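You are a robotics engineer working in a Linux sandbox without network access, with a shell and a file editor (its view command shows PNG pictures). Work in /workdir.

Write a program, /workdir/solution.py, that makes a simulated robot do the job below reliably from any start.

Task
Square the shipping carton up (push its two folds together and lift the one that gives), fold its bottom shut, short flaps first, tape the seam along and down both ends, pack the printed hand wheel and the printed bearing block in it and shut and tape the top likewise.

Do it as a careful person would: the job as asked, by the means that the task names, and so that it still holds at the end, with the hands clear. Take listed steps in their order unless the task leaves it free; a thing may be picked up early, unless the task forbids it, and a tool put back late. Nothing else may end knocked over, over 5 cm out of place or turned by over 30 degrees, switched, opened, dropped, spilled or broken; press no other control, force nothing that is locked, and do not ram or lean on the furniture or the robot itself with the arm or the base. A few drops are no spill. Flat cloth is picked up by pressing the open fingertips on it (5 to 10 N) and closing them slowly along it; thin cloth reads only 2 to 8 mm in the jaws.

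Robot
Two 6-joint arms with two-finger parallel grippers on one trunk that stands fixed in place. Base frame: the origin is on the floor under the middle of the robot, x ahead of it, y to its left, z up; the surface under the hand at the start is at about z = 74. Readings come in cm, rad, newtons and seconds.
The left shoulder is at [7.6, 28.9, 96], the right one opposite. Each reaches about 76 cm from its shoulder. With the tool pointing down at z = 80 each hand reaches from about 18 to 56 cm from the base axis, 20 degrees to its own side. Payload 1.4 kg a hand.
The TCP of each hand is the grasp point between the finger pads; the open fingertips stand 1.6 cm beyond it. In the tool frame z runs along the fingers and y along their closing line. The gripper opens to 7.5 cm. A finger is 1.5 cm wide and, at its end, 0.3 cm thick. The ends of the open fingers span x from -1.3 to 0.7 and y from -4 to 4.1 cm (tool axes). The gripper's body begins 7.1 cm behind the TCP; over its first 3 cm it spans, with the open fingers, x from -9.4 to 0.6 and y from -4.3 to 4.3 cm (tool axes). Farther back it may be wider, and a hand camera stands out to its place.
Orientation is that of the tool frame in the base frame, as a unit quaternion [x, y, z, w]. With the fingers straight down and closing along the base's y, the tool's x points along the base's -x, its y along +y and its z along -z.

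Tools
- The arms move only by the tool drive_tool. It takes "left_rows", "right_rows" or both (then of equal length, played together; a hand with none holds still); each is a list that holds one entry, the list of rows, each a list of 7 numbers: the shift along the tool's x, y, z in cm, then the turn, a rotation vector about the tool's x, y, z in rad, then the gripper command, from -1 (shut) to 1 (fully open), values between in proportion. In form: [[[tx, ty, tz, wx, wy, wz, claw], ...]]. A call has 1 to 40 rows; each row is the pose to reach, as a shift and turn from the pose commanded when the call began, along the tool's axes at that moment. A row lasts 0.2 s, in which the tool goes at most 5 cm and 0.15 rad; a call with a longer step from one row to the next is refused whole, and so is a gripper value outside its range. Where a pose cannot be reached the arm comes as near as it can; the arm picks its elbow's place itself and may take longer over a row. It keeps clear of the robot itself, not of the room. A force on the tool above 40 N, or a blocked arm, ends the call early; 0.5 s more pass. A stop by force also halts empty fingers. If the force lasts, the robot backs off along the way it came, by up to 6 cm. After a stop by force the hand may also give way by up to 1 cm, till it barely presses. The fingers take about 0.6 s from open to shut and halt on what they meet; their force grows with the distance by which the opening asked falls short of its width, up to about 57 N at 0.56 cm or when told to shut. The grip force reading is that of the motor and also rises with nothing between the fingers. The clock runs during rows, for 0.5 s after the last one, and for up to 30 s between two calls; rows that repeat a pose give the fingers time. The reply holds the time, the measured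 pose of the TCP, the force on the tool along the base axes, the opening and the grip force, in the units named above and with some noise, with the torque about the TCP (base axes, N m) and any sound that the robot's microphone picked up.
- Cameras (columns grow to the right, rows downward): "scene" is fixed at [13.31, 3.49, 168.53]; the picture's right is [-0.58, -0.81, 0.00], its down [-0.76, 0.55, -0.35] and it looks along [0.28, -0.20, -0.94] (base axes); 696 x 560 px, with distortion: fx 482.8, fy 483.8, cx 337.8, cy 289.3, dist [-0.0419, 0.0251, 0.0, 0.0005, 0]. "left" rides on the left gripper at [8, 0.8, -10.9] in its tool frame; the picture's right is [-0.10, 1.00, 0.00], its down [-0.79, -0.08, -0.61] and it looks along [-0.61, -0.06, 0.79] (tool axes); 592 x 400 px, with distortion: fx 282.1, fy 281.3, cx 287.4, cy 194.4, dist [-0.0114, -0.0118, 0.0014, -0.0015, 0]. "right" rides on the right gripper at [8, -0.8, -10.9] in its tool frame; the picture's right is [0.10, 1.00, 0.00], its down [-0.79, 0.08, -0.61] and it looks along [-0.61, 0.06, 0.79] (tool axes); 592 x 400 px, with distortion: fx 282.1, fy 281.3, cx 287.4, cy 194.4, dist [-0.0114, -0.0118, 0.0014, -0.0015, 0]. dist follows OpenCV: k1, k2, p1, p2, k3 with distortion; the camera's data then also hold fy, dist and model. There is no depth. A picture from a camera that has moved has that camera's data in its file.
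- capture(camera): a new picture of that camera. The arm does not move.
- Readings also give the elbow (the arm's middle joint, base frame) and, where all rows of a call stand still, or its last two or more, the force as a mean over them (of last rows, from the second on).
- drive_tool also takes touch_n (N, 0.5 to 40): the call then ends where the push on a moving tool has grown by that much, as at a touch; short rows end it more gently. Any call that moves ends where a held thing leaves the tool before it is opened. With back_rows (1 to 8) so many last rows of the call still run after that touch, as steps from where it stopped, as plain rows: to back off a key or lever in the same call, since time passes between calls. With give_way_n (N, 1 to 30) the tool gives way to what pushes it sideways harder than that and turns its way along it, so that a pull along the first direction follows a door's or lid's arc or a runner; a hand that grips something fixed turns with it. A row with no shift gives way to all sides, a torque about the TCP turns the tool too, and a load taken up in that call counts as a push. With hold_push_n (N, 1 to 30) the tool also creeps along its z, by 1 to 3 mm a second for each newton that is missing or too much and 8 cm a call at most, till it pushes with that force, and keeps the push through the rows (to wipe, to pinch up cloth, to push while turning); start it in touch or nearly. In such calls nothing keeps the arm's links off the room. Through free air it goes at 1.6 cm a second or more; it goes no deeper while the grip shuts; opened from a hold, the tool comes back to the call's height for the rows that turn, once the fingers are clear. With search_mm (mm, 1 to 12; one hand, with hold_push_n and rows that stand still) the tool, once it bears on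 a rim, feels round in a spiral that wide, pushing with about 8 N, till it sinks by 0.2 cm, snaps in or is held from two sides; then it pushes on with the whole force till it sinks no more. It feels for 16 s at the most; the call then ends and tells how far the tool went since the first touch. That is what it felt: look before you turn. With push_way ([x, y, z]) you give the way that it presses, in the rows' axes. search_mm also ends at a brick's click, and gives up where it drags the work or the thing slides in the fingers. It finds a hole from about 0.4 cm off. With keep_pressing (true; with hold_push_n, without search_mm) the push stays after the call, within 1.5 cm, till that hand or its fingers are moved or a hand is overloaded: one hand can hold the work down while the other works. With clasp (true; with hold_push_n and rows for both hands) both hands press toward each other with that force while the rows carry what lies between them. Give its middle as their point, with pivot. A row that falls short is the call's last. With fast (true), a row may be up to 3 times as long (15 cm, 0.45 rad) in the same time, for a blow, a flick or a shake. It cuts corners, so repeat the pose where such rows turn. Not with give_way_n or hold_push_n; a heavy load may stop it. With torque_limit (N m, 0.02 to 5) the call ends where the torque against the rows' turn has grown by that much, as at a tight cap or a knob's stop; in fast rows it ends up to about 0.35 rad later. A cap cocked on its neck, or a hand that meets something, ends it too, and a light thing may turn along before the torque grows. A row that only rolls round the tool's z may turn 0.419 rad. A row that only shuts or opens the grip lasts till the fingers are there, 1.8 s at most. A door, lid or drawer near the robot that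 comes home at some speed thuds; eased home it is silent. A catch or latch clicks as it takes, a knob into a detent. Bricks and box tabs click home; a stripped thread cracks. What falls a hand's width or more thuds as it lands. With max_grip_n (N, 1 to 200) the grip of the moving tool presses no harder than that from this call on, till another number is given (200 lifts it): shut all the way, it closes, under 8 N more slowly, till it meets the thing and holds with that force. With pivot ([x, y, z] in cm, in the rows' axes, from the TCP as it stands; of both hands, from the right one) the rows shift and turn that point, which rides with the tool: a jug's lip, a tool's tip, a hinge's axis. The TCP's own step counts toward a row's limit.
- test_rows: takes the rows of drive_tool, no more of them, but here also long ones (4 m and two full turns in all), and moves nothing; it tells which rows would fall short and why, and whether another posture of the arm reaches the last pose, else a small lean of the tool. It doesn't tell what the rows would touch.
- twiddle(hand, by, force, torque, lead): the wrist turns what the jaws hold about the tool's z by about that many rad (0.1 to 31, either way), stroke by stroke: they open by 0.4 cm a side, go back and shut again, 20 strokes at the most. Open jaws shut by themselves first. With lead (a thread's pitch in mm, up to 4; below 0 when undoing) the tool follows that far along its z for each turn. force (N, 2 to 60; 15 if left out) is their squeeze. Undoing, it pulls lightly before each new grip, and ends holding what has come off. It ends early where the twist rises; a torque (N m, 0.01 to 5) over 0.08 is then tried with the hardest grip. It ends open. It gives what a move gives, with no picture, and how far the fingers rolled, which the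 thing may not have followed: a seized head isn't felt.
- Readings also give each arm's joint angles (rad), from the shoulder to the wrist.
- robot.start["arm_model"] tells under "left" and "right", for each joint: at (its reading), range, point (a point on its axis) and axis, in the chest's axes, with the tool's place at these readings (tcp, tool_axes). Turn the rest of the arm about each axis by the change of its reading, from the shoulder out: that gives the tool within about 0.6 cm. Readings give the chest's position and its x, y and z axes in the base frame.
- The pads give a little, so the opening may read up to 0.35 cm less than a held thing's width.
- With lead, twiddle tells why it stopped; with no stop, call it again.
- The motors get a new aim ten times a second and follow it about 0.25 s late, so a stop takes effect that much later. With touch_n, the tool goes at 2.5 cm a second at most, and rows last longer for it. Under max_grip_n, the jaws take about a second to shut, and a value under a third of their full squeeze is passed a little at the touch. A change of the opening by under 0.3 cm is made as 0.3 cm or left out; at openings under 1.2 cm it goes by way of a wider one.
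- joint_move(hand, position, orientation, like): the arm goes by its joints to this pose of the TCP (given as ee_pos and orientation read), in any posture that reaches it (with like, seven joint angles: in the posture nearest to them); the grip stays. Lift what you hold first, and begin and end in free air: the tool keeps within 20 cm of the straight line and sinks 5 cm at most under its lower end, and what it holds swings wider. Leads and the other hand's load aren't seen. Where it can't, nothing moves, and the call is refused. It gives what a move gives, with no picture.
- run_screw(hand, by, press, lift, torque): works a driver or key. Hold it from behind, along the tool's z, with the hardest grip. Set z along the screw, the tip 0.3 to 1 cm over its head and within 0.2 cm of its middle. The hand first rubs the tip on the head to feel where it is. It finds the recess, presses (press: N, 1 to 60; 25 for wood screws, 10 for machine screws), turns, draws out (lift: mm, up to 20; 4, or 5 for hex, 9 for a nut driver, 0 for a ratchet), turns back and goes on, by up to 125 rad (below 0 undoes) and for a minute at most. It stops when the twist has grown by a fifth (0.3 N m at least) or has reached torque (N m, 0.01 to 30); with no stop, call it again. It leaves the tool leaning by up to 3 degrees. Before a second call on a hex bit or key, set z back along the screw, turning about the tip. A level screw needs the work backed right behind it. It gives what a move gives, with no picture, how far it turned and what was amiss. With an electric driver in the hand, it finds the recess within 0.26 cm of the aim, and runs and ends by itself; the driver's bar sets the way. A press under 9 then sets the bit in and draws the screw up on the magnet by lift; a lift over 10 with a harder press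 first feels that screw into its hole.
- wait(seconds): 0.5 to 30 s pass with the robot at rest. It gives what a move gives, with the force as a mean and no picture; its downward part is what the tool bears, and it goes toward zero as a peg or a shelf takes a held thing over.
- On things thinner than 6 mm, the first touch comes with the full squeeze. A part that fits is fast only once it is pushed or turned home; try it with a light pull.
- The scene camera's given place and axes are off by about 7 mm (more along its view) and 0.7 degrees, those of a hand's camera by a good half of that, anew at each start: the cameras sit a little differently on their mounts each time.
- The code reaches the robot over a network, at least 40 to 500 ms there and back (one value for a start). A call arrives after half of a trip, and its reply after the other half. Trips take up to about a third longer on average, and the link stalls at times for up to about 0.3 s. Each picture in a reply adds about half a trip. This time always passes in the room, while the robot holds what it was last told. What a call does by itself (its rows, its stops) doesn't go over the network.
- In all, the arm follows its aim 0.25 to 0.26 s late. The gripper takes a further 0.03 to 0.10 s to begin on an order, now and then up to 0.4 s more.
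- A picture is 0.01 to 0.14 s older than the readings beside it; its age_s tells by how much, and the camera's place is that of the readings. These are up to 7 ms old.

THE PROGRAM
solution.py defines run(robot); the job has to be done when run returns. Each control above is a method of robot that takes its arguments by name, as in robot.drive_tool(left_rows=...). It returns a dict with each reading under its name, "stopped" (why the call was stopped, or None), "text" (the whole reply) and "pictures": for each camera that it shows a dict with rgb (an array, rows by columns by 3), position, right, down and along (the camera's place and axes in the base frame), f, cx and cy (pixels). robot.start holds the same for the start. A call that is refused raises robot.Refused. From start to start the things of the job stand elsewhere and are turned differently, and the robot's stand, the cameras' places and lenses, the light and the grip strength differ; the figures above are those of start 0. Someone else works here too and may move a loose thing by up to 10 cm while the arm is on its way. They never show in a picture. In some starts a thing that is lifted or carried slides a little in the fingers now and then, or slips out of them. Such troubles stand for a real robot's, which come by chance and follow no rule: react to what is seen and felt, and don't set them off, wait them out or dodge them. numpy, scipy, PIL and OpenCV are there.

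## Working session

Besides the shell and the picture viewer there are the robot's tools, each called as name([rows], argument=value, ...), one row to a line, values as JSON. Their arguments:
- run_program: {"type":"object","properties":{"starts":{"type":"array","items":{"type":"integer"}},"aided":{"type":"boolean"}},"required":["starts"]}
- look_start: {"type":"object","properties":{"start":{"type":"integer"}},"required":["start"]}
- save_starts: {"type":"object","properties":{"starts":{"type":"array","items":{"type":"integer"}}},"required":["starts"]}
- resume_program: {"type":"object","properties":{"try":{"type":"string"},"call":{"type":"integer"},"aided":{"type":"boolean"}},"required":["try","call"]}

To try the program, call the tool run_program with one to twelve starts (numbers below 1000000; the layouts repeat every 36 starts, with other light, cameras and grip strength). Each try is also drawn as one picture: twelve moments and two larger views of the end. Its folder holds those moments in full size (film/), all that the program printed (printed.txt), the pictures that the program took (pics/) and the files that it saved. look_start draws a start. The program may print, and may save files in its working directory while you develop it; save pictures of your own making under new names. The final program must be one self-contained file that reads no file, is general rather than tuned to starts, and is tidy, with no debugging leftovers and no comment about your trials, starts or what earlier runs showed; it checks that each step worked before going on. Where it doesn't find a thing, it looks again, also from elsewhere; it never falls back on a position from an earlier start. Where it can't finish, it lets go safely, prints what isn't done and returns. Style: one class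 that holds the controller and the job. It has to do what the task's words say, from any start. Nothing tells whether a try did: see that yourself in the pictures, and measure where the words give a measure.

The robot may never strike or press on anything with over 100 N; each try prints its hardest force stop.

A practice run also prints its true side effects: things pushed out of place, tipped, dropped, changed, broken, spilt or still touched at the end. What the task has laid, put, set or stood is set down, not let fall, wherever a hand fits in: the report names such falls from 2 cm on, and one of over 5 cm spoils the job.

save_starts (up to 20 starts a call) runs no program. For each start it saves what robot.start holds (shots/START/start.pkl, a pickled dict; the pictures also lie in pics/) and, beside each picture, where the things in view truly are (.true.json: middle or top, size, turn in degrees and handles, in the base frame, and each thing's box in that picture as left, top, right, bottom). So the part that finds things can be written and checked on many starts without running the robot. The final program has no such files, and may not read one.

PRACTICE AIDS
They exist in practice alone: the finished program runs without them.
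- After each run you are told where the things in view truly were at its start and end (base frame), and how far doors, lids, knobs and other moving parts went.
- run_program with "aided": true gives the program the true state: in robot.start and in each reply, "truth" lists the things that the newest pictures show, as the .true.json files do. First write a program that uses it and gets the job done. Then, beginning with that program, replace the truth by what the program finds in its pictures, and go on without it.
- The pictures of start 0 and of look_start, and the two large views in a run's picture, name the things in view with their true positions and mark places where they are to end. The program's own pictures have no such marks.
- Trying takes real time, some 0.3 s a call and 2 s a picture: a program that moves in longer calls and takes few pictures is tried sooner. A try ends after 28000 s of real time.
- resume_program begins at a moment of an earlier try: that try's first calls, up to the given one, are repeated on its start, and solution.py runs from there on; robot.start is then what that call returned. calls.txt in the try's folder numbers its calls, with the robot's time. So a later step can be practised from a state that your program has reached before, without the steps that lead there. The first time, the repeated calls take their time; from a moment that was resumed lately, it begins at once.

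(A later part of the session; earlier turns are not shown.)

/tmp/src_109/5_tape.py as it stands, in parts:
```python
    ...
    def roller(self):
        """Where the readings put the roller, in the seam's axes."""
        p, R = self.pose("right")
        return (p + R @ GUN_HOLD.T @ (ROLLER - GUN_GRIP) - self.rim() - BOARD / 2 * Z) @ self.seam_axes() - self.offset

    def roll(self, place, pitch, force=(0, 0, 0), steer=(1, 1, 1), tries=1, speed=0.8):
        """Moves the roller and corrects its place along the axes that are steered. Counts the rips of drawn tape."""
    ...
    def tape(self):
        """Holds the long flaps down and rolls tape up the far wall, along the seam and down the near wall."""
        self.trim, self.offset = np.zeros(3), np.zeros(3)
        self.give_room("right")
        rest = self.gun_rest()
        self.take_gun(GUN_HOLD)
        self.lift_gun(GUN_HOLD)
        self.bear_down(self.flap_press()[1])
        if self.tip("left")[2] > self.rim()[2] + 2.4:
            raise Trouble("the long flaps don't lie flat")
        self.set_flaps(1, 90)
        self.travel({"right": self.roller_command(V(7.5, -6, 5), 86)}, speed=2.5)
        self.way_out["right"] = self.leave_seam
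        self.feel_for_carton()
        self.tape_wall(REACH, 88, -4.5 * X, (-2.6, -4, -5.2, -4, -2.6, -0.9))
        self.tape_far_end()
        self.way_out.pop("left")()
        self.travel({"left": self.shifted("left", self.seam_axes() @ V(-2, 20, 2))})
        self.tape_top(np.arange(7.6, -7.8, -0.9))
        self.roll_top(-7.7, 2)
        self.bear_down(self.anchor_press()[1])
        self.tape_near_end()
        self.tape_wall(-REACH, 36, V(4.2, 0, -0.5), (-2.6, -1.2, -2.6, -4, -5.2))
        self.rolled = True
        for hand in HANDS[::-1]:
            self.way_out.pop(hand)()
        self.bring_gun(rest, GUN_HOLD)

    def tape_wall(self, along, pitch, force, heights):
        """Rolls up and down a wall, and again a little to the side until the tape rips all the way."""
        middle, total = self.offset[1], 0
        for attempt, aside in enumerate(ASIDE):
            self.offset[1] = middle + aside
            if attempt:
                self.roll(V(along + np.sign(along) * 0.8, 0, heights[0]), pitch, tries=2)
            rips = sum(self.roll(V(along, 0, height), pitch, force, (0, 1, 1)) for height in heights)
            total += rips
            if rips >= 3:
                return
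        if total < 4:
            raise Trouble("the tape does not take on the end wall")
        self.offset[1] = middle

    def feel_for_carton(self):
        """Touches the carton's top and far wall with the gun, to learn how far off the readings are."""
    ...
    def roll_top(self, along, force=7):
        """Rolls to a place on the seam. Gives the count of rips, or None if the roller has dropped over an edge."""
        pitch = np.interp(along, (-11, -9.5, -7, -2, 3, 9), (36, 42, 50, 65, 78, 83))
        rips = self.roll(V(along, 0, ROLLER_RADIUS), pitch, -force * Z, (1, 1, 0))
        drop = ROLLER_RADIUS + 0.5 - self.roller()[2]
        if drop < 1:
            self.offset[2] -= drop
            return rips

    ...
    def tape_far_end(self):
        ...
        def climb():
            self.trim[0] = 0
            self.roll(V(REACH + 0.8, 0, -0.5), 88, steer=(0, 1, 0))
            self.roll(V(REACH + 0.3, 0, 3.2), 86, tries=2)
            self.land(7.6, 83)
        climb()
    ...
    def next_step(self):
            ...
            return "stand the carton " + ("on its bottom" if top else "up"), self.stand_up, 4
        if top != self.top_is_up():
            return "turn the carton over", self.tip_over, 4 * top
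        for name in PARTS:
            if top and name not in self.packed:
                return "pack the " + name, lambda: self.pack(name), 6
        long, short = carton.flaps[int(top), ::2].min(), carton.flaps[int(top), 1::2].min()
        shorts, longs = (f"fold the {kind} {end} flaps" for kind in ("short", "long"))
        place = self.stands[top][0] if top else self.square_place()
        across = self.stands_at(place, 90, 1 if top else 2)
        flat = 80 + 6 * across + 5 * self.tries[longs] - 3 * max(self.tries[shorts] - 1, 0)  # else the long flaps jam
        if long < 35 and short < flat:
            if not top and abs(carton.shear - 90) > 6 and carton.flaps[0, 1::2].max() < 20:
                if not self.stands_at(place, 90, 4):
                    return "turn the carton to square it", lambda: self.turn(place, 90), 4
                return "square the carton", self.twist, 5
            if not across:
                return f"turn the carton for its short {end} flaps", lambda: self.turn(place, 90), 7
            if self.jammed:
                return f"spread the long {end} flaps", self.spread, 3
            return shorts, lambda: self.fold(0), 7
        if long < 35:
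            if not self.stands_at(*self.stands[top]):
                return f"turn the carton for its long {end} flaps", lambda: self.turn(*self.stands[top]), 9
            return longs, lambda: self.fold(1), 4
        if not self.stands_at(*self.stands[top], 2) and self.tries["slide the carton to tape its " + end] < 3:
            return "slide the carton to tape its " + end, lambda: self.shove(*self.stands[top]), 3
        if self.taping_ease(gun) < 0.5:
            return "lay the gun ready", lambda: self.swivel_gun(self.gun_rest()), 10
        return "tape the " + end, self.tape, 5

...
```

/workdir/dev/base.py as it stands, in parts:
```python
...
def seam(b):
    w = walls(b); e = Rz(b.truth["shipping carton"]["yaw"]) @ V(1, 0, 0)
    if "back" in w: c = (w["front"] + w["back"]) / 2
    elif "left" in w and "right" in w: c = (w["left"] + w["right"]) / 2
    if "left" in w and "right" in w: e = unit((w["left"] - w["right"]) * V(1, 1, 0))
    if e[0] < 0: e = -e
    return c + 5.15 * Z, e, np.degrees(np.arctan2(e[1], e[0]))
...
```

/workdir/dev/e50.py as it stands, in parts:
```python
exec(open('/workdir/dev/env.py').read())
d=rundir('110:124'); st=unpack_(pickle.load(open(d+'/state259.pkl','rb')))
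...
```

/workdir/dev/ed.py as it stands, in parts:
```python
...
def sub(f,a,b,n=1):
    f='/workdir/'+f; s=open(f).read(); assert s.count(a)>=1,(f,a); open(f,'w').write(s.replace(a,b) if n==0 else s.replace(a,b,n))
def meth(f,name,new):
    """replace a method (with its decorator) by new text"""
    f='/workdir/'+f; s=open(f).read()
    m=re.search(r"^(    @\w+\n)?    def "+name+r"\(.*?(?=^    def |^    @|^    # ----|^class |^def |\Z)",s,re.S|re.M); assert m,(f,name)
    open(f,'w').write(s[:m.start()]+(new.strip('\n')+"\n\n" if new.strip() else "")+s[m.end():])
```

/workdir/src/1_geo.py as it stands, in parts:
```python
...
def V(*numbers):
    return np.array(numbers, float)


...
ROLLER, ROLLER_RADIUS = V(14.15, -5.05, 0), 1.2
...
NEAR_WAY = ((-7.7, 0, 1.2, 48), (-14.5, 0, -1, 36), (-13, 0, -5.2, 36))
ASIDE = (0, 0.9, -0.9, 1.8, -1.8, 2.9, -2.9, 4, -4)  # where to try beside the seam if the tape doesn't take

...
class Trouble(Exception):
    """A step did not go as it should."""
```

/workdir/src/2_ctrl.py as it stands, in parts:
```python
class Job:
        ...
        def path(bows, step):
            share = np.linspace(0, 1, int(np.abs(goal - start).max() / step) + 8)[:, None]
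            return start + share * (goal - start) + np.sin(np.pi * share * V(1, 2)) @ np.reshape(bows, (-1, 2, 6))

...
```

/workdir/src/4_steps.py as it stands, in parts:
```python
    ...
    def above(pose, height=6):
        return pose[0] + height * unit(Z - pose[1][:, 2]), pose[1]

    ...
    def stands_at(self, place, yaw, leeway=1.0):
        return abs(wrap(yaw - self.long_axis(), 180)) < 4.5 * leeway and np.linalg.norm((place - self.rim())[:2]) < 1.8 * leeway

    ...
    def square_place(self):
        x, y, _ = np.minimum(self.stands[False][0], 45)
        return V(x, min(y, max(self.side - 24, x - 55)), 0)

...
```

```bash
cd /workdir; cat > /tmp/p.py <<'E'
import sys; sys.path.insert(0,'/workdir/dev')
from ed import *
f='src/5_tape.py'
meth(f,'tape_wall','''
    def tape_wall(self, along, pitch, force, heights):
        """Rolls up and down a wall, and again a little to the side until the tape rips to the end of the way."""
        middle, total = self.offset[1], 0
        for attempt, aside in enumerate(ASIDE):
            self.offset[1] = middle + aside
            if attempt:
                self.roll(V(along + np.sign(along) * 0.8, 0, heights[0]), pitch, tries=2)
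            rips = [self.roll(V(along, 0, height), pitch, force, (0, 1, 1)) for height in heights]
            total += sum(rips)
            if sum(rips) >= 2 and any(rips[-2:]):
                return
        if total < 4:
            raise Trouble("the tape does not take on the end wall")
        self.offset[1] = middle
''')
sub(f,'''        pitch = np.interp(along, (-11, -9.5, -7, -2, 3, 9), (36, 42, 50, 65, 78, 83))
        rips = self.roll(V(along, 0, ROLLER_RADIUS), pitch, -force * Z, (1, 1, 0))
''','''        rips = self.roll(V(along, 0, ROLLER_RADIUS), np.interp(along, *SEAM_PITCH), -force * Z, (1, 1, 0))
''')
meth(f,'land','''
    def land(self, along):
        """Sets the roller on the seam from above."""
        pitch = np.interp(along, *SEAM_PITCH)
        self.roll(V(along, 0, 3.2), pitch, tries=2)
        self.roll(V(along, 0, ROLLER_RADIUS), pitch, -3.5 * Z, (1, 1, 0))
        self.offset[2] += self.roller()[2] - ROLLER_RADIUS
''')
sub(f,'self.land(7.6, 83)','self.land(7.6)')
meth(f,'tape_top','''
    def tape_top(self):
        """Rolls along the seam. Where the tape stops ripping, it sets the roller down anew, a little to the side."""
        along, ripped, attempt, middle = 7.6, 7.6, 0, self.offset[1]
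        while along > -7.8:
            rips, reached = self.roll_top(along), self.roller()[0]
            along -= 0.9
            if rips and reached < ripped - 0.5:
                ripped, attempt, middle = reached, 0, self.offset[1]
            elif reached < ripped - 3.2:
                attempt += 1
                if attempt > 4:
                    raise Trouble("the tape does not take on the seam")
                self.trim[:2] = 0
                self.roll(V(reached, 0, 3.2), np.interp(reached, *SEAM_PITCH))
                self.offset[1], along = middle + 1.25 * ASIDE[attempt], min(ripped + 0.5, 7.6)
                self.land(along)
''')
sub(f,'self.tape_top(np.arange(7.6, -7.8, -0.9))','self.tape_top()')
sub('src/1_geo.py','ASIDE = (','SEAM_PITCH = (-11, -9.5, -7, -2, 3, 9), (36, 42, 50, 65, 78, 83)  # places along the seam, and the gun\'s pitch there\nASIDE = (')
E
python3 /tmp/p.py; awk '/STEP .* tape the top/,0' runs/110_start113/log.txt | grep -E "ROLL|FEEL|CLOSE|SEEN" | sed 's/  */ /g; s/\[ /[/g; s/ \]/]/g; s/\. / /g; s/\.\]/]/g; s/# ROLL //' | awk 'NR>=44 && NR<=62' | cut -c1-130
```

```text
 [7.6 0 3.2] 83 [0 0 0] read [7 -1.8 3.1] true~ [7.1 -0.8 3.4] off [-0.5 -1.8 -0.1] 
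 [7.6 0 1.2] 83 [-0 -0 -3.5] read [7 -1.9 1.2] true~ [6.9 -1 1.3] off [-0.5 -1.8 -0.1] RIP 
 [7.6 0 1.2] 82 [-0 -0 -7] read [7.2 -1.6 1.3] true~ [7.1 -0.9 1.2] off [-0.5 -1.8 -0] 
 [8.4 0 1.2] 82 [-0 -0 -7] read [7.7 -1.5 1.3] true~ [7.3 -0.6 1.2] off [-0.5 -1.8 -0.4] 
 [9.1 0 1.2] 83 [-0 -0 -7] read [7.7 -1.5 1.3] true~ [7.3 -0.6 1.2] off [-0.5 -1.8 -0.4] 
 [9.7 0 1.2] 83 [-0 -0 -7] read [8.5 -1.8 1.2] true~ [8.2 -0.8 1.3] off [-0.5 -1.8 -0.4] 
 [10.2 0 1.2] 83 [-0 -0 -7] read [9 -1.8 1.2] true~ [8.8 -0.8 1.2] off [-0.5 -1.8 -0.5] RIP 
 [7.6 0 1.2] 82 [-0 -0 -7] read [9.2 -1.7 1.3] true~ [8.9 -0.9 1.2] off [-0.5 -1.8 -0.5] 
 [6.7 0 1.2] 81 [-0 -0 -7] read [7.8 -2 1.4] true~ [7.5 -1.3 1.3] off [-0.5 -1.8 -0.4] RIP 
 [5.8 0 1.2] 80 [-0 -0 -7] read [5.5 -2 1.4] true~ [5.3 -1.3 1.2] off [-0.5 -1.8 -0.3] RIP 
 [4.9 0 1.2] 80 [-0 -0 -7] read [4.5 -1.8 1.4] true~ [4.3 0.5 1.2] off [-0.5 -1.8 -0.3] RIP 
 [4 0 1.2] 79 [-0 -0 -7] read [3.6 -1.7 1.5] true~ [3.4 0.4 1.2] off [-0.5 -1.8 -0.3] 
 [3.1 0 1.2] 78 [-0 -0 -7] read [2.5 -1.9 1.4] true~ [2.3 0.4 1.2] off [-0.5 -1.8 -0.2] RIP 
 [2.2 0 1.2] 76 [-0 -0 -7] read [1.6 -1.8 1.4] true~ [1.4 0.5 1.2] off [-0.5 -1.8 -0.3] RIP 
 [1.3 0 1.2] 74 [-0 -0 -7] read [0.7 -1.9 1.5] true~ [0.5 0.5 1.2] off [-0.5 -1.8 -0.3] 
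 [0.4 0 1.2] 71 [-0 -0 -7] read [-0.4 -1.8 1.6] true~ [-0.7 0.5 1.2] off [-0.5 -1.8 -0.2] RIP 
 [-0.5 0 1.2] 69 [-0 -0 -7] read [-1.2 -1.9 1.6] true~ [-1.4 0.5 1.2] off [-0.5 -1.8 -0.1] 
 [-1.4 0 1.2] 67 [-0 -0 -7] read [-2 -1.7 1.6] true~ [-2.3 0.6 1.2] off [-0.5 -1.8 -0.1] RIP 
 [-2.3 0 1.2] 64 [-0 -0 -7] read [-3.1 -1.7 1.6] true~ [-3.3 0.8 1.2] off [-0.5 -1.8 -0.1] 
```

```bash
cd /workdir; cat > /tmp/p.py <<'E'
import sys; sys.path.insert(0,'/workdir/dev')
from ed import *
f='src/5_tape.py'
sub(f,'''        place = self.stands[top][0] if top else self.square_place()
        across = self.stands_at(place, 90, 1 if top else 2)
''','''        for_shorts, for_longs = (f"turn the carton for its {kind} {end} flaps" for kind in ("short", "long"))
        place = self.stands[top][0] if top else self.square_place()
        across = self.stands_at(place, 90, np.clip(self.tries[for_shorts] / 2, 1 if top else 2, 2))
''')
sub(f,'''return f"turn the carton for its short {end} flaps", lambda''','return for_shorts, lambda')
sub(f,'''            if not self.stands_at(*self.stands[top]):
                return f"turn the carton for its long {end} flaps", lambda''','''            half_shut = carton.flaps[int(top), ::2].max() > 35
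            if not self.stands_at(*self.stands[top], np.clip(self.tries[for_longs] / 2, 1 + half_shut, 2)):
                return for_longs, lambda''')
E
python3 /tmp/p.py; python3 dev/build.py
```

```text
(no output)
```

run_program(starts=[124,129,130,131,132,133,134,135,136,137,138,139], aided=true)

```text
start 124: the program ran to its end; ended at 1502 s after 535 calls; force stops 2, the hardest at 45 N; side effects: none; picture: runs/111_start124/film.png
truly, at the start (base frame, cm): shipping carton middle [35.1, -19.6, 74.2], turned -70.0 degrees; printed hand wheel middle [58.1, 4.3, 75.5], turned -122.0 degrees; shipping carton inside top [31.1, -21.0, 81.8], turned -70.0 degrees; printed bearing block middle [32.5, 1.6, 75.7], turned -133.0 degrees; shipping carton front bottom flap middle [26.9, -22.5, 74.2], turned to 0.0 degrees (shut 90.0, open 0.0); shipping carton back bottom flap middle [32.0, -36.6, 75.1], turned to 0.0 degrees (shut 90.0, open 0.0); shipping carton left bottom flap middle [26.3, -19.5, 74.8], turned to 0.0 degrees (shut 90.0, open 0.0); shipping carton back wall middle [40.1, -33.7, 75.1], turned to 178.0 degrees (shut 90.0, open 0.0); shipping carton left wall middle [34.1, -16.8, 74.8], turned to 2.0 degrees (shut 90.0, open 0.0); shipping carton front top flap middle [43.2, -16.7, 74.2], turned to 0.0 degrees (shut 90.0, open 0.0); shipping carton left top flap middle [41.8, -14.0, 74.8], turned to 0.0 degrees (shut 90.0, open 0.0); shipping carton back top flap middle [48.2, -30.8, 75.1], turned to 0.0 degrees (shut 90.0, open 0.0); red tape gun middle [44.3, -53.9, 76.9], turned 10.0 degrees
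truly, at the end (base frame, cm): shipping carton middle [45.9, 5.8, 79.0], turned -13.0 degrees; printed hand wheel middle [43.5, -6.2, 75.9], turned 159.0 degrees; red tape gun middle [44.5, -53.6, 76.9], turned 11.0 degrees; stepper driver middle [41.5, -74.0, 75.1], turned 82.0 degrees; stepper driver middle [48.9, -74.0, 75.1], turned -5.0 degrees; stepper driver middle [45.2, -79.5, 75.1], turned -98.0 degrees; stepper driver middle [52.7, -79.5, 75.1], turned 100.0 degrees; carton leaflet middle [74.6, -38.9, 87.3], turned -97.0 degrees
truly, parts that move: shipping carton front bottom flap turns from 90 (shut) to 0 (open) degrees: 0 at the start, -1.5 to 90.6 on the way, 90 at the end; shipping carton back bottom flap turns from 90 (shut) to 0 (open) degrees: 0 at the start, -5.6 to 90.6 on the way, 90 at the end; shipping carton left bottom flap turns from 90 (shut) to 0 (open) degrees: 0 at the start, -1.8 to 157.6 on the way, 89.7 at the end; shipping carton back wall turns from 90 (shut) to 0 (open) degrees: 178 at the start, 45 to 178 on the way, 90.9 at the end; shipping carton left wall turns from 90 (shut) to 0 (open) degrees: 2 at the start, 2 to 135 on the way, 89.1 at the end; shipping carton front top flap turns from 90 (shut) to 0 (open) degrees: 0 at the start, -15.6 to 90.5 on the way, 90.5 at the end; shipping carton left top flap turns from 90 (shut) to 0 (open) degrees: 0 at the start, -8.1 to 136 on the way, 93 at the end; shipping carton back top flap turns from 90 (shut) to 0 (open) degrees: 0 at the start, -18 to 90.6 on the way, 90.4 at the end
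T12 pack the block @264: the right arm was held back pack>pick
T16 fold the short top fla @325: stopped in row 3 (right hand): the force on the tool passed its limit at 45 fold
T25 tape the top @435: stopped in row 1 (right hand): the force on the tool passed its limit at 40 tape>take_gun>grip
END None calls 535 t 1502 err [0.  0.2]
Done: the carton is packed and taped.

start 129: the program ran to its end; ended at 1305 s after 451 calls; force stops 0; side effects: none; picture: runs/111_start129/film.png
truly, at the start (base frame, cm): printed hand wheel middle [32.1, 0.6, 75.5], turned -149.0 degrees; shipping carton inside top [46.4, -3.4, 81.8], turned -108.0 degrees; printed bearing block middle [55.4, 13.3, 75.7], turned -18.0 degrees; shipping carton back bottom flap middle [37.6, -16.3, 75.1], turned to 0.0 degrees (shut 90.0, open 0.0); shipping carton back wall middle [45.8, -19.0, 75.1], turned to 178.0 degrees (shut 90.0, open 0.0); shipping carton front bottom flap middle [42.2, -2.1, 74.2], turned to 0.0 degrees (shut 90.0, open 0.0); shipping carton left bottom flap middle [43.5, 0.7, 74.8], turned to 0.0 degrees (shut 90.0, open 0.0); shipping carton back top flap middle [54.0, -21.6, 75.1], turned to 0.0 degrees (shut 90.0, open 0.0); shipping carton left wall middle [51.4, -1.8, 74.8], turned to 2.0 degrees (shut 90.0, open 0.0); red tape gun middle [47.3, -41.4, 76.9], turned 26.0 degrees; shipping carton front top flap middle [58.7, -7.4, 74.2], turned to 0.0 degrees (shut 90.0, open 0.0); shipping carton left top flap middle [59.2, -4.4, 74.8], turned to 0.0 degrees (shut 90.0, open 0.0)
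truly, at the end (base frame, cm): shipping carton middle [46.7, 6.4, 79.0], turned -13.0 degrees; printed hand wheel middle [40.5, -2.7, 76.2], turned -3.0 degrees; shipping carton inside top [45.0, -1.0, 74.8], turned -13.0 degrees; red tape gun middle [46.9, -41.5, 76.9], turned 27.0 degrees; stepper driver middle [41.5, -59.0, 75.1], turned 82.0 degrees; stepper driver middle [48.9, -59.0, 75.1], turned -5.0 degrees; stepper driver middle [45.2, -64.5, 75.1], turned -98.0 degrees; stepper driver middle [52.7, -64.5, 75.1], turned 100.0 degrees; control unit middle [48.2, -81.0, 78.6], turned -90.0 degrees; fan mount middle [34.2, -81.0, 74.7], turned -90.0 degrees; shipping carton back wall middle [43.4, -8.6, 79.0], turned to 90.7 degrees (shut 90.0, open 0.0); shipping carton back top flap middle [44.3, -4.9, 83.8], turned to 90.4 degrees (shut 90.0, open 0.0); shipping carton back bottom flap middle [44.3, -4.9, 74.2], turned to 90.0 degrees (shut 90.0, open 0.0); shipping carton right top flap middle [51.8, -2.6, 83.2], turned to 93.9 degrees (shut 90.0, open 0.0); shipping carton right wall middle [55.5, -3.5, 79.0], turned to 89.3 degrees (shut 90.0, open 0.0)
truly, parts that move: shipping carton back bottom flap turns from 90 (shut) to 0 (open) degrees: 0 at the start, -6.7 to 90.6 on the way, 90 at the end; shipping carton back wall turns from 90 (shut) to 0 (open) degrees: 178 at the start, 45 to 178 on the way, 90.7 at the end; shipping carton front bottom flap turns from 90 (shut) to 0 (open) degrees: 0 at the start, 0 to 90.7 on the way, 90.1 at the end; shipping carton left bottom flap turns from 90 (shut) to 0 (open) degrees: 0 at the start, -0.3 to 158.3 on the way, 90 at the end; shipping carton back top flap turns from 90 (shut) to 0 (open) degrees: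 0 at the start, -0.9 to 90.6 on the way, 90.4 at the end; shipping carton left wall turns from 90 (shut) to 0 (open) degrees: 2 at the start, 2 to 135 on the way, 89.3 at the end; shipping carton front top flap turns from 90 (shut) to 0 (open) degrees: 0 at the start, 0 to 90.6 on the way, 90.6 at the end; shipping carton left top flap turns from 90 (shut) to 0 (open) degrees: 0 at the start, -7.3 to 155.1 on the way, 95.4 at the end
T1 open the flat carton @36: the wheel was moved open_up>make_room>clear_away>store>pick>see_close
END None calls 451 t 1304 err [-0.1 -0.1]
Done: the carton is packed and taped.

start 130: the program ran to its end; ended at 1187 s after 440 calls; force stops 0; side effects: none; picture: runs/111_start130/film.png
truly, at the start (base frame, cm): shipping carton middle [53.2, -10.5, 74.2], turned -90.0 degrees; printed hand wheel middle [39.6, 14.7, 75.5], turned -90.0 degrees; shipping carton inside top [49.0, -10.5, 81.8], turned -90.0 degrees; printed bearing block middle [64.1, 8.9, 75.7], turned -167.0 degrees; shipping carton front bottom flap middle [44.6, -10.5, 74.2], turned to 0.0 degrees (shut 90.0, open 0.0); shipping carton left bottom flap middle [45.0, -7.5, 74.8], turned to 0.0 degrees (shut 90.0, open 0.0); shipping carton back bottom flap middle [44.6, -25.5, 75.1], turned to 0.0 degrees (shut 90.0, open 0.0); shipping carton left wall middle [53.2, -7.5, 74.8], turned to 2.0 degrees (shut 90.0, open 0.0); shipping carton back wall middle [53.2, -25.5, 75.1], turned to 178.0 degrees (shut 90.0, open 0.0); shipping carton left top flap middle [61.4, -7.5, 74.8], turned to 0.0 degrees (shut 90.0, open 0.0); shipping carton front top flap middle [61.8, -10.5, 74.2], turned to 0.0 degrees (shut 90.0, open 0.0); shipping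 carton back top flap middle [61.8, -25.5, 75.1], turned to 0.0 degrees (shut 90.0, open 0.0)
truly, at the end (base frame, cm): shipping carton middle [51.3, 6.1, 79.0], turned -20.0 degrees; shipping carton inside top [48.7, -1.1, 74.8], turned -20.0 degrees; printed bearing block middle [47.8, 3.3, 76.3], turned -25.0 degrees; red tape gun middle [56.4, -48.7, 76.9], turned 10.0 degrees; stepper driver middle [51.5, -64.0, 75.1], turned 82.0 degrees; stepper driver middle [58.9, -64.0, 75.1], turned -5.0 degrees; stepper driver middle [47.7, -69.5, 75.1], turned -90.0 degrees; stepper driver middle [55.2, -69.5, 75.1], turned -98.0 degrees; stepper driver middle [62.7, -69.5, 75.1], turned 100.0 degrees; fan mount middle [44.2, -86.0, 74.7], turned -90.0 degrees; control unit middle [58.2, -86.0, 78.6], turned -90.0 degrees; shipping carton back wall middle [46.0, -8.3, 79.0], turned to 90.0 degrees (shut 90.0, open 0.0)
truly, parts that move: shipping carton front bottom flap turns from 90 (shut) to 0 (open) degrees: 0 at the start, -1.1 to 90.6 on the way, 90.2 at the end; shipping carton left bottom flap turns from 90 (shut) to 0 (open) degrees: 0 at the start, 0 to 158.8 on the way, 89.9 at the end; shipping carton back bottom flap turns from 90 (shut) to 0 (open) degrees: 0 at the start, -5.8 to 90.6 on the way, 90 at the end; shipping carton left wall turns from 90 (shut) to 0 (open) degrees: 2 at the start, 2 to 135 on the way, 90 at the end; shipping carton back wall turns from 90 (shut) to 0 (open) degrees: 178 at the start, 45 to 178 on the way, 90 at the end; shipping carton left top flap turns from 90 (shut) to 0 (open) degrees: 0 at the start, -7.4 to 155.4 on the way, 94.9 at the end; shipping carton front top flap turns from 90 (shut) to 0 (open) degrees: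 0 at the start, -1 to 90.7 on the way, 90.6 at the end; shipping carton back top flap turns from 90 (shut) to 0 (open) degrees: 0 at the start, -0.9 to 90.6 on the way, 90.5 at the end
END None calls 440 t 1187 err [-0.1  0.1]
Done: the carton is packed and taped.

start 131: the program ran to its end; ended at 1351 s after 431 calls; force stops 0; side effects: none; picture: runs/111_start131/film.png
truly, at the start (base frame, cm): shipping carton middle [37.5, -5.7, 74.2], turned -97.0 degrees; printed hand wheel middle [52.8, 17.6, 75.5], turned 126.0 degrees; shipping carton inside top [33.3, -5.1, 81.8], turned -97.0 degrees; printed bearing block middle [41.9, 17.5, 75.7], turned -157.0 degrees; shipping carton front bottom flap middle [28.9, -4.6, 74.2], turned to 0.0 degrees (shut 90.0, open 0.0); shipping carton left bottom flap middle [29.7, -1.7, 74.8], turned to 0.0 degrees (shut 90.0, open 0.0); shipping carton left wall middle [37.9, -2.7, 74.8], turned to 2.0 degrees (shut 90.0, open 0.0); shipping carton back bottom flap middle [27.1, -19.5, 75.1], turned to 0.0 degrees (shut 90.0, open 0.0); shipping carton back wall middle [35.7, -20.5, 75.1], turned to 178.0 degrees (shut 90.0, open 0.0); shipping carton left top flap middle [46.1, -3.7, 74.8], turned to 0.0 degrees (shut 90.0, open 0.0); shipping carton front top flap middle [46.1, -6.7, 74.2], turned to 0.0 degrees (shut 90.0, open 0.0); shipping carton back top flap middle [44.2, -21.6, 75.1], turned to 0.0 degrees (shut 90.0, open 0.0); carton leaflet middle [73.5, -12.7, 87.3], turned -85.0 degrees; red tape gun middle [47.8, -44.7, 76.9], turned -9.0 degrees
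truly, at the end (base frame, cm): shipping carton middle [42.1, -14.9, 79.0], turned 163.0 degrees; printed hand wheel middle [49.0, -5.8, 76.2], turned 58.0 degrees; red tape gun middle [47.7, -44.7, 76.9], turned -9.0 degrees; stepper driver middle [41.5, -59.0, 75.1], turned 82.0 degrees; stepper driver middle [48.9, -59.0, 75.1], turned -5.0 degrees; stepper driver middle [37.7, -64.5, 75.1], turned -90.0 degrees; stepper driver middle [45.2, -64.5, 75.1], turned -98.0 degrees; stepper driver middle [52.7, -64.5, 75.1], turned 100.0 degrees; shipping carton front top flap middle [43.3, -11.2, 83.8], turned to 90.7 degrees (shut 90.0, open 0.0); control unit middle [48.2, -81.0, 78.6], turned -90.0 degrees; shipping carton left top flap middle [50.9, -9.5, 82.9], turned to 97.8 degrees (shut 90.0, open 0.0); shipping carton left wall middle [54.6, -10.6, 79.0], turned to 89.6 degrees (shut 90.0, open 0.0); shipping carton right top flap middle [37.7, -5.5, 82.8], turned to 99.1 degrees (shut 90.0, open 0.0); shipping carton back top flap middle [45.4, -3.8, 83.7], turned to 90.9 degrees (shut 90.0, open 0.0); shipping carton right wall middle [34.1, -4.4, 79.0], turned to 89.6 degrees (shut 90.0, open 0.0)
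truly, parts that move: shipping carton front bottom flap turns from 90 (shut) to 0 (open) degrees: 0 at the start, -0.4 to 90.7 on the way, 90 at the end; shipping carton left bottom flap turns from 90 (shut) to 0 (open) degrees: 0 at the start, 0 to 158 on the way, 89.7 at the end; shipping carton left wall turns from 90 (shut) to 0 (open) degrees: 2 at the start, 2 to 135 on the way, 89.6 at the end; shipping carton back bottom flap turns from 90 (shut) to 0 (open) degrees: 0 at the start, -6.3 to 90.7 on the way, 90 at the end; shipping carton back wall turns from 90 (shut) to 0 (open) degrees: 178 at the start, 45 to 178 on the way, 90.4 at the end; shipping carton left top flap turns from 90 (shut) to 0 (open) degrees: 0 at the start, -6.9 to 157 on the way, 97.8 at the end; shipping carton front top flap turns from 90 (shut) to 0 (open) degrees: 0 at the start, -0.7 to 90.8 on the way, 90.7 at the end; shipping carton back top flap turns from 90 (shut) to 0 (open) degrees: 0 at the start, -0.3 to 90.9 on the way, 90.9 at the end
END None calls 431 t 1350 err [-0.3  0.1]
Done: the carton is packed and taped.

start 132: the program ran to its end; ended at 896 s after 401 calls; force stops 0; side effects: post wheel on the floor; picture: runs/111_start132/film.png
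truly, at the start (base frame, cm): shipping carton middle [53.2, -15.5, 74.2], turned -90.0 degrees; printed hand wheel middle [51.7, 12.2, 75.5], turned -105.0 degrees; shipping carton inside top [49.0, -15.5, 81.8], turned -90.0 degrees; printed bearing block middle [68.2, -0.7, 75.7], turned 129.0 degrees; shipping carton front bottom flap middle [44.6, -15.5, 74.2], turned to 0.0 degrees (shut 90.0, open 0.0); shipping carton back bottom flap middle [44.6, -30.5, 75.1], turned to 0.0 degrees (shut 90.0, open 0.0); shipping carton left bottom flap middle [45.0, -12.5, 74.8], turned to 0.0 degrees (shut 90.0, open 0.0); shipping carton left wall middle [53.2, -12.5, 74.8], turned to 2.0 degrees (shut 90.0, open 0.0); shipping carton back wall middle [53.2, -30.5, 75.1], turned to 178.0 degrees (shut 90.0, open 0.0); shipping carton left top flap middle [61.4, -12.5, 74.8], turned to 0.0 degrees (shut 90.0, open 0.0); shipping carton front top flap middle [61.8, -15.5, 74.2], turned to 0.0 degrees (shut 90.0, open 0.0); shipping carton back top flap middle [61.8, -30.5, 75.1], turned to 0.0 degrees (shut 90.0, open 0.0)
truly, at the end (base frame, cm): shipping carton middle [46.2, -5.6, 79.0], turned -153.0 degrees; printed hand wheel middle [46.9, 64.2, 1.5], turned -82.0 degrees; shipping carton inside top [42.7, 1.2, 74.8], turned -153.0 degrees; printed bearing block middle [40.0, 14.8, 75.7], turned 138.0 degrees; shipping carton back top flap middle [38.5, 7.8, 87.6], turned to -1.4 degrees (shut 90.0, open 0.0); red tape gun middle [50.2, -52.6, 76.9], turned 29.0 degrees; shipping carton back wall middle [38.6, 7.7, 79.0], turned to 92.5 degrees (shut 90.0, open 0.0); shipping carton right top flap middle [32.2, -4.3, 87.1], turned to -12.5 degrees (shut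 90.0, open 0.0); shipping carton left top flap middle [51.8, 6.0, 87.2], turned to 0.7 degrees (shut 90.0, open 0.0); stepper driver middle [51.5, -69.0, 75.1], turned 82.0 degrees; shipping carton right wall middle [32.9, -3.8, 79.0], turned to 87.5 degrees (shut 90.0, open 0.0); shipping carton back bottom flap middle [40.3, 4.4, 74.2], turned to 90.3 degrees (shut 90.0, open 0.0); stepper driver middle [47.7, -74.5, 75.1], turned -90.0 degrees; shipping carton front top flap middle [46.2, -5.6, 87.6], turned to 0.6 degrees (shut 90.0, open 0.0); shipping carton right bottom flap middle [36.2, -1.9, 74.6], turned to 90.3 degrees (shut 90.0, open 0.0); shipping carton left wall middle [51.9, 6.0, 79.0], turned to 87.5 degrees (shut 90.0, open 0.0)
truly, parts that move: shipping carton front bottom flap turns from 90 (shut) to 0 (open) degrees: 0 at the start, -0.4 to 90.4 on the way, 90.3 at the end; shipping carton back bottom flap turns from 90 (shut) to 0 (open) degrees: 0 at the start, -6.3 to 90.4 on the way, 90.3 at the end; shipping carton left bottom flap turns from 90 (shut) to 0 (open) degrees: 0 at the start, 0 to 158.2 on the way, 90 at the end; shipping carton left wall turns from 90 (shut) to 0 (open) degrees: 2 at the start, 2 to 135 on the way, 87.5 at the end; shipping carton back wall turns from 90 (shut) to 0 (open) degrees: 178 at the start, 45 to 178 on the way, 92.5 at the end; shipping carton left top flap turns from 90 (shut) to 0 (open) degrees: 0 at the start, -7.4 to 9.9 on the way, 0.7 at the end; shipping carton front top flap turns from 90 (shut) to 0 (open) degrees: 0 at the start, -1.2 to 6.3 on the way, 0.6 at the end; shipping carton back top flap turns from 90 (shut) to 0 (open) degrees: 0 at the start, -5.4 to 2.3 on the way, -1.4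 at the end
T1 open the flat carton @27: the block was moved open_up>make_room>clear_away>store>pick>see_close
T14 pack the block @266: the block is gone pack>pick>see_close
T15 pack the wheel @275: the wheel is gone pack>pick>see_close
T15 pack the wheel @318: the wheel is not to be seen find_missing
T15 pack the wheel @359: the wheel is not to be seen find_missing
T15 pack the wheel @400: the wheel is not to be seen find_missing
Not done: could not pack the wheel nor do what comes after it. Last trouble: the wheel is not to be seen

start 133: the program ran to its end; ended at 1261 s after 446 calls; force stops 0; side effects: none; picture: runs/111_start133/film.png
truly, at the start (base frame, cm): shipping carton middle [42.5, -15.6, 74.2], turned -75.0 degrees; printed hand wheel middle [38.2, 5.2, 75.5], turned -135.0 degrees; shipping carton inside top [38.5, -16.7, 81.8], turned -75.0 degrees; printed bearing block middle [62.6, -6.3, 75.7], turned 27.0 degrees; shipping carton back bottom flap middle [38.1, -32.3, 75.1], turned to 0.0 degrees (shut 90.0, open 0.0); shipping carton front bottom flap middle [34.2, -17.8, 74.2], turned to 0.0 degrees (shut 90.0, open 0.0); shipping carton left bottom flap middle [33.8, -14.8, 74.8], turned to 0.0 degrees (shut 90.0, open 0.0); shipping carton back wall middle [46.4, -30.0, 75.1], turned to 178.0 degrees (shut 90.0, open 0.0); shipping carton left wall middle [41.7, -12.7, 74.8], turned to 2.0 degrees (shut 90.0, open 0.0); shipping carton back top flap middle [54.8, -27.8, 75.1], turned to 0.0 degrees (shut 90.0, open 0.0); shipping carton left top flap middle [49.7, -10.5, 74.8], turned to 0.0 degrees (shut 90.0, open 0.0); shipping carton front top flap middle [50.9, -13.3, 74.2], turned to 0.0 degrees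 (shut 90.0, open 0.0)
truly, at the end (base frame, cm): shipping carton middle [48.7, 7.8, 79.0], turned -15.0 degrees; printed bearing block middle [44.2, 4.8, 76.4], turned 167.0 degrees; red tape gun middle [57.0, -54.6, 76.9], turned -3.0 degrees; stepper driver middle [46.5, -69.0, 75.1], turned 82.0 degrees; stepper driver middle [53.9, -69.0, 75.1], turned -5.0 degrees; stepper driver middle [50.2, -74.5, 75.1], turned -98.0 degrees; stepper driver middle [57.7, -74.5, 75.1], turned 100.0 degrees; control unit middle [53.2, -91.0, 78.6], turned -90.0 degrees; fan mount middle [39.2, -91.0, 74.7], turned -90.0 degrees
truly, parts that move: shipping carton back bottom flap turns from 90 (shut) to 0 (open) degrees: 0 at the start, -5.1 to 90.6 on the way, 90.1 at the end; shipping carton front bottom flap turns from 90 (shut) to 0 (open) degrees: 0 at the start, -0.9 to 90.5 on the way, 90.1 at the end; shipping carton left bottom flap turns from 90 (shut) to 0 (open) degrees: 0 at the start, -0.1 to 159 on the way, 89.9 at the end; shipping carton back wall turns from 90 (shut) to 0 (open) degrees: 178 at the start, 45 to 178 on the way, 91.7 at the end; shipping carton left wall turns from 90 (shut) to 0 (open) degrees: 2 at the start, 2 to 135 on the way, 88.3 at the end; shipping carton back top flap turns from 90 (shut) to 0 (open) degrees: 0 at the start, -0.6 to 90.5 on the way, 90.5 at the end; shipping carton left top flap turns from 90 (shut) to 0 (open) degrees: 0 at the start, -5.7 to 156 on the way, 94.8 at the end; shipping carton front top flap turns from 90 (shut) to 0 (open) degrees: 0 at the start, -0.6 to 90.5 on the way, 90.5 at the end
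END None calls 446 t 1260 err [ 0.2 -0.4]
Done: the carton is packed and taped.

start 134: the program ran to its end; ended at 1278 s after 429 calls; force stops 0; side effects: none; picture: runs/111_start134/film.png
truly, at the start (base frame, cm): shipping carton middle [36.1, -23.2, 74.2], turned -71.0 degrees; printed hand wheel middle [34.0, -5.9, 75.5], turned 69.0 degrees; shipping carton inside top [32.1, -24.6, 81.8], turned -71.0 degrees; printed bearing block middle [47.0, -1.5, 75.7], turned -5.0 degrees; shipping carton left bottom flap middle [27.3, -23.0, 74.8], turned to 0.0 degrees (shut 90.0, open 0.0); shipping carton front bottom flap middle [27.9, -26.0, 74.2], turned to 0.0 degrees (shut 90.0, open 0.0); shipping carton left wall middle [35.1, -20.4, 74.8], turned to 2.0 degrees (shut 90.0, open 0.0); shipping carton back bottom flap middle [32.7, -40.2, 75.1], turned to 0.0 degrees (shut 90.0, open 0.0); shipping carton back wall middle [40.9, -37.4, 75.1], turned to 178.0 degrees (shut 90.0, open 0.0); shipping carton left top flap middle [42.9, -17.7, 74.8], turned to 0.0 degrees (shut 90.0, open 0.0); shipping carton front top flap middle [44.2, -20.4, 74.2], turned to 0.0 degrees (shut 90.0, open 0.0); shipping carton back top flap middle [49.1, -34.6, 75.1], turned to 0.0 degrees (shut 90.0, open 0.0); red tape gun middle [46.1, -60.2, 76.9], turned 16.0 degrees
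truly, at the end (base frame, cm): shipping carton middle [47.0, 6.7, 79.0], turned -13.0 degrees; printed hand wheel middle [40.4, -2.3, 76.2], turned -155.0 degrees; shipping carton inside top [45.2, -0.8, 74.8], turned -13.0 degrees; printed bearing block middle [44.5, 3.0, 76.3], turned -19.0 degrees; red tape gun middle [46.5, -59.8, 76.9], turned 18.0 degrees; stepper driver middle [41.5, -74.0, 75.1], turned 82.0 degrees; stepper driver middle [48.9, -74.0, 75.1], turned -5.0 degrees; stepper driver middle [37.7, -79.5, 75.1], turned -90.0 degrees; stepper driver middle [45.2, -79.5, 75.1], turned -98.0 degrees; stepper driver middle [52.7, -79.5, 75.1], turned 100.0 degrees; fan mount middle [34.2, -96.0, 74.7], turned -90.0 degrees; control unit middle [48.2, -96.0, 78.6], turned -90.0 degrees
truly, parts that move: shipping carton left bottom flap turns from 90 (shut) to 0 (open) degrees: 0 at the start, 0 to 158.3 on the way, 89.7 at the end; shipping carton front bottom flap turns from 90 (shut) to 0 (open) degrees: 0 at the start, -0.4 to 90.7 on the way, 90 at the end; shipping carton left wall turns from 90 (shut) to 0 (open) degrees: 2 at the start, 2 to 135 on the way, 88.7 at the end; shipping carton back bottom flap turns from 90 (shut) to 0 (open) degrees: 0 at the start, -7.1 to 90.7 on the way, 90.1 at the end; shipping carton back wall turns from 90 (shut) to 0 (open) degrees: 178 at the start, 45 to 178 on the way, 91.3 at the end; shipping carton left top flap turns from 90 (shut) to 0 (open) degrees: 0 at the start, -7.1 to 155.8 on the way, 95.5 at the end; shipping carton front top flap turns from 90 (shut) to 0 (open) degrees: 0 at the start, -0.7 to 90.6 on the way, 90.6 at the end; shipping carton back top flap turns from 90 (shut) to 0 (open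) degrees: 0 at the start, -0.9 to 90.5 on the way, 90.4 at the end
T12 pack the block @260: stopped in row 1 (right hand): the arm was blocked (arm near the robot's bo pack>pick
END None calls 429 t 1277 err [-0.5  0.4]
Done: the carton is packed and taped.

start 135: the program ran to its end; ended at 1204 s after 436 calls; force stops 0; side effects: none; picture: runs/111_start135/film.png
truly, at the start (base frame, cm): shipping carton middle [43.2, -5.5, 74.2], turned -90.0 degrees; printed hand wheel middle [33.0, 9.2, 75.5], turned 38.0 degrees; shipping carton inside top [39.0, -5.5, 81.8], turned -90.0 degrees; printed bearing block middle [57.3, 16.7, 75.7], turned 49.0 degrees; shipping carton back bottom flap middle [34.6, -20.5, 75.1], turned to 0.0 degrees (shut 90.0, open 0.0); shipping carton front bottom flap middle [34.6, -5.5, 74.2], turned to 0.0 degrees (shut 90.0, open 0.0); shipping carton left bottom flap middle [35.0, -2.5, 74.8], turned to 0.0 degrees (shut 90.0, open 0.0); shipping carton back wall middle [43.2, -20.5, 75.1], turned to 178.0 degrees (shut 90.0, open 0.0); shipping carton left wall middle [43.2, -2.5, 74.8], turned to 2.0 degrees (shut 90.0, open 0.0); shipping carton back top flap middle [51.8, -20.5, 75.1], turned to 0.0 degrees (shut 90.0, open 0.0); shipping carton front top flap middle [51.8, -5.5, 74.2], turned to 0.0 degrees (shut 90.0, open 0.0); shipping carton left top flap middle [51.4, -2.5, 74.8], turned to 0.0 degrees (shut 90.0, open 0.0); red tape gun middle [46.6, -44.1, 76.9], turned 10.0 degrees
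truly, at the end (base frame, cm): shipping carton middle [46.3, 6.4, 79.0], turned -13.0 degrees; printed hand wheel middle [40.1, -2.5, 76.2], turned 175.0 degrees; shipping carton inside top [44.6, -1.1, 74.8], turned -13.0 degrees; red tape gun middle [46.7, -44.4, 76.9], turned 10.0 degrees; stepper driver middle [41.5, -59.0, 75.1], turned 82.0 degrees; stepper driver middle [48.9, -59.0, 75.1], turned -5.0 degrees; stepper driver middle [37.7, -64.5, 75.1], turned -90.0 degrees; stepper driver middle [45.2, -64.5, 75.1], turned -98.0 degrees; stepper driver middle [52.7, -64.5, 75.1], turned 100.0 degrees; control unit middle [48.2, -81.0, 78.6], turned -90.0 degrees; shipping carton back wall middle [43.2, -8.6, 79.0], turned to 91.5 degrees (shut 90.0, open 0.0); shipping carton back top flap middle [44.0, -4.9, 83.8], turned to 90.4 degrees (shut 90.0, open 0.0); shipping carton back bottom flap middle [44.0, -4.9, 74.2], turned to 90.0 degrees (shut 90.0, open 0.0)
truly, parts that move: shipping carton back bottom flap turns from 90 (shut) to 0 (open) degrees: 0 at the start, -6.6 to 90.5 on the way, 90 at the end; shipping carton front bottom flap turns from 90 (shut) to 0 (open) degrees: 0 at the start, -0.7 to 90.6 on the way, 90.1 at the end; shipping carton left bottom flap turns from 90 (shut) to 0 (open) degrees: 0 at the start, 0 to 159.6 on the way, 89.9 at the end; shipping carton back wall turns from 90 (shut) to 0 (open) degrees: 178 at the start, 45 to 178 on the way, 91.5 at the end; shipping carton left wall turns from 90 (shut) to 0 (open) degrees: 2 at the start, 2 to 135 on the way, 88.5 at the end; shipping carton back top flap turns from 90 (shut) to 0 (open) degrees: 0 at the start, -0.7 to 90.5 on the way, 90.4 at the end; shipping carton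 front top flap turns from 90 (shut) to 0 (open) degrees: 0 at the start, -0.1 to 90.5 on the way, 90.5 at the end; shipping carton left top flap turns from 90 (shut) to 0 (open) degrees: 0 at the start, -7.7 to 156.4 on the way, 95 at the end
END None calls 436 t 1204 err [ 0.1 -0.2]
Done: the carton is packed and taped.

start 136: the program ran to its end; ended at 1427 s after 469 calls; force stops 0; side effects: none; picture: runs/111_start136/film.png
truly, at the start (base frame, cm): shipping carton middle [43.6, -7.3, 74.2], turned -70.0 degrees; printed hand wheel middle [64.6, 7.9, 75.5], turned 178.0 degrees; shipping carton inside top [39.7, -8.8, 81.8], turned -70.0 degrees; printed bearing block middle [41.4, 10.1, 75.7], turned 141.0 degrees; shipping carton back bottom flap middle [40.5, -24.4, 75.1], turned to 0.0 degrees (shut 90.0, open 0.0); shipping carton back wall middle [48.7, -21.5, 75.1], turned to 178.0 degrees (shut 90.0, open 0.0); shipping carton front bottom flap middle [35.5, -10.2, 74.2], turned to 0.0 degrees (shut 90.0, open 0.0); shipping carton left bottom flap middle [34.9, -7.3, 74.8], turned to 0.0 degrees (shut 90.0, open 0.0); shipping carton left wall middle [42.6, -4.5, 74.8], turned to 2.0 degrees (shut 90.0, open 0.0); shipping carton left top flap middle [50.4, -1.7, 74.8], turned to 0.0 degrees (shut 90.0, open 0.0); shipping carton back top flap middle [56.8, -18.6, 75.1], turned to 0.0 degrees (shut 90.0, open 0.0); shipping carton front top flap middle [51.8, -4.4, 74.2], turned to 0.0 degrees (shut 90.0, open 0.0); red tape gun middle [47.0, -44.8, 76.9], turned -3.0 degrees; stepper driver middle [41.5, -59.0, 75.1], turned 82.0 degrees
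truly, at the end (base frame, cm): shipping carton middle [46.3, 6.0, 79.0], turned -13.0 degrees; printed hand wheel middle [40.2, -3.1, 76.2], turned -30.0 degrees; red tape gun middle [46.9, -44.9, 76.9], turned -2.0 degrees; stepper driver middle [41.5, -59.0, 75.1], turned 82.0 degrees; stepper driver middle [48.9, -59.0, 75.1], turned -5.0 degrees; stepper driver middle [37.7, -64.5, 75.1], turned -90.0 degrees; stepper driver middle [45.2, -64.5, 75.1], turned -98.0 degrees; stepper driver middle [52.7, -64.5, 75.1], turned 100.0 degrees; control unit middle [48.2, -81.0, 78.6], turned -90.0 degrees; fan mount middle [34.2, -81.0, 74.7], turned -90.0 degrees; shipping carton back wall middle [42.9, -9.0, 79.0], turned to 90.4 degrees (shut 90.0, open 0.0); shipping carton back top flap middle [43.7, -5.2, 83.7], turned to 90.8 degrees (shut 90.0, open 0.0); shipping carton right top flap middle [51.3, -3.0, 82.8], turned to 98.5 degrees (shut 90.0, open 0.0)
truly, parts that move: shipping carton back bottom flap turns from 90 (shut) to 0 (open) degrees: 0 at the start, -5.5 to 90.6 on the way, 90 at the end; shipping carton back wall turns from 90 (shut) to 0 (open) degrees: 178 at the start, 45 to 178 on the way, 90.4 at the end; shipping carton front bottom flap turns from 90 (shut) to 0 (open) degrees: 0 at the start, -0.5 to 90.7 on the way, 90 at the end; shipping carton left bottom flap turns from 90 (shut) to 0 (open) degrees: 0 at the start, -0.2 to 159.5 on the way, 89.7 at the end; shipping carton left wall turns from 90 (shut) to 0 (open) degrees: 2 at the start, 2 to 135 on the way, 89.6 at the end; shipping carton left top flap turns from 90 (shut) to 0 (open) degrees: 0 at the start, -6.3 to 159.6 on the way, 97.6 at the end; shipping carton back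 top flap turns from 90 (shut) to 0 (open) degrees: 0 at the start, -0.9 to 90.8 on the way, 90.8 at the end; shipping carton front top flap turns from 90 (shut) to 0 (open) degrees: 0 at the start, -0.7 to 90.8 on the way, 90.8 at the end
END None calls 469 t 1426 err [-0.1 -0.5]
Done: the carton is packed and taped.

start 137: the program ran to its end; ended at 1244 s after 455 calls; force stops 0; side effects: none; picture: runs/111_start137/film.png
truly, at the start (base frame, cm): shipping carton middle [50.9, -6.0, 74.2], turned -104.0 degrees; printed hand wheel middle [31.8, 18.2, 75.5], turned -120.0 degrees; shipping carton inside top [46.8, -5.0, 81.8], turned -104.0 degrees; printed bearing block middle [42.9, 17.0, 75.7], turned 25.0 degrees; stepper driver middle [41.5, -59.0, 75.1], turned 82.0 degrees; stepper driver middle [37.7, -64.5, 75.1], turned -90.0 degrees; stepper driver middle [45.2, -64.5, 75.1], turned -98.0 degrees; red tape gun middle [49.1, -43.0, 76.9], turned -1.0 degrees; stepper driver middle [52.7, -64.5, 75.1], turned 100.0 degrees; shipping carton left bottom flap middle [43.7, -1.1, 74.8], turned to 0.0 degrees (shut 90.0, open 0.0); shipping carton front bottom flap middle [42.6, -3.9, 74.2], turned to 0.0 degrees (shut 90.0, open 0.0); shipping carton right bottom flap middle [38.5, -21.4, 74.4], turned to -0.0 degrees (shut 90.0, open 0.0); fan mount middle [34.2, -81.0, 74.7], turned -90.0 degrees; shipping carton right wall middle [46.5, -23.5, 74.4], turned to 2.0 degrees (shut 90.0, open 0.0); shipping carton left wall middle [51.7, -3.1, 74.8], turned to 2.0 degrees (shut 90.0, open 0.0); control unit middle [48.2, -81.0, 78.6], turned -90.0 degrees
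truly, at the end (base frame, cm): shipping carton middle [47.1, 5.8, 79.0], turned -13.0 degrees; printed hand wheel middle [40.9, -3.5, 76.2], turned 42.0 degrees; red tape gun middle [48.8, -43.1, 76.9], turned -1.0 degrees; stepper driver middle [41.5, -59.0, 75.1], turned 82.0 degrees; stepper driver middle [48.9, -59.0, 75.1], turned -5.0 degrees; stepper driver middle [45.2, -64.5, 75.1], turned -98.0 degrees; stepper driver middle [37.7, -64.5, 75.1], turned -90.0 degrees; stepper driver middle [52.7, -64.5, 75.1], turned 100.0 degrees; shipping carton back wall middle [43.9, -9.2, 79.0], turned to 91.4 degrees (shut 90.0, open 0.0); control unit middle [48.2, -81.0, 78.6], turned -90.0 degrees; shipping carton back top flap middle [44.8, -5.5, 83.8], turned to 90.5 degrees (shut 90.0, open 0.0); shipping carton back bottom flap middle [44.8, -5.5, 74.2], turned to 90.0 degrees (shut 90.0, open 0.0); shipping carton right top flap middle [52.2, -3.4, 83.1], turned to 94.4 degrees (shut 90.0, open 0.0); shipping carton right wall middle [55.9, -4.2, 79.0], turned to 88.6 degrees (shut 90.0, open 0.0); shipping carton right bottom flap middle [52.2, -3.4, 74.7], turned to 91.3 degrees (shut 90.0, open 0.0); shipping carton left top flap middle [38.8, 0.0, 83.1], turned to 95.0 degrees (shut 90.0, open 0.0)
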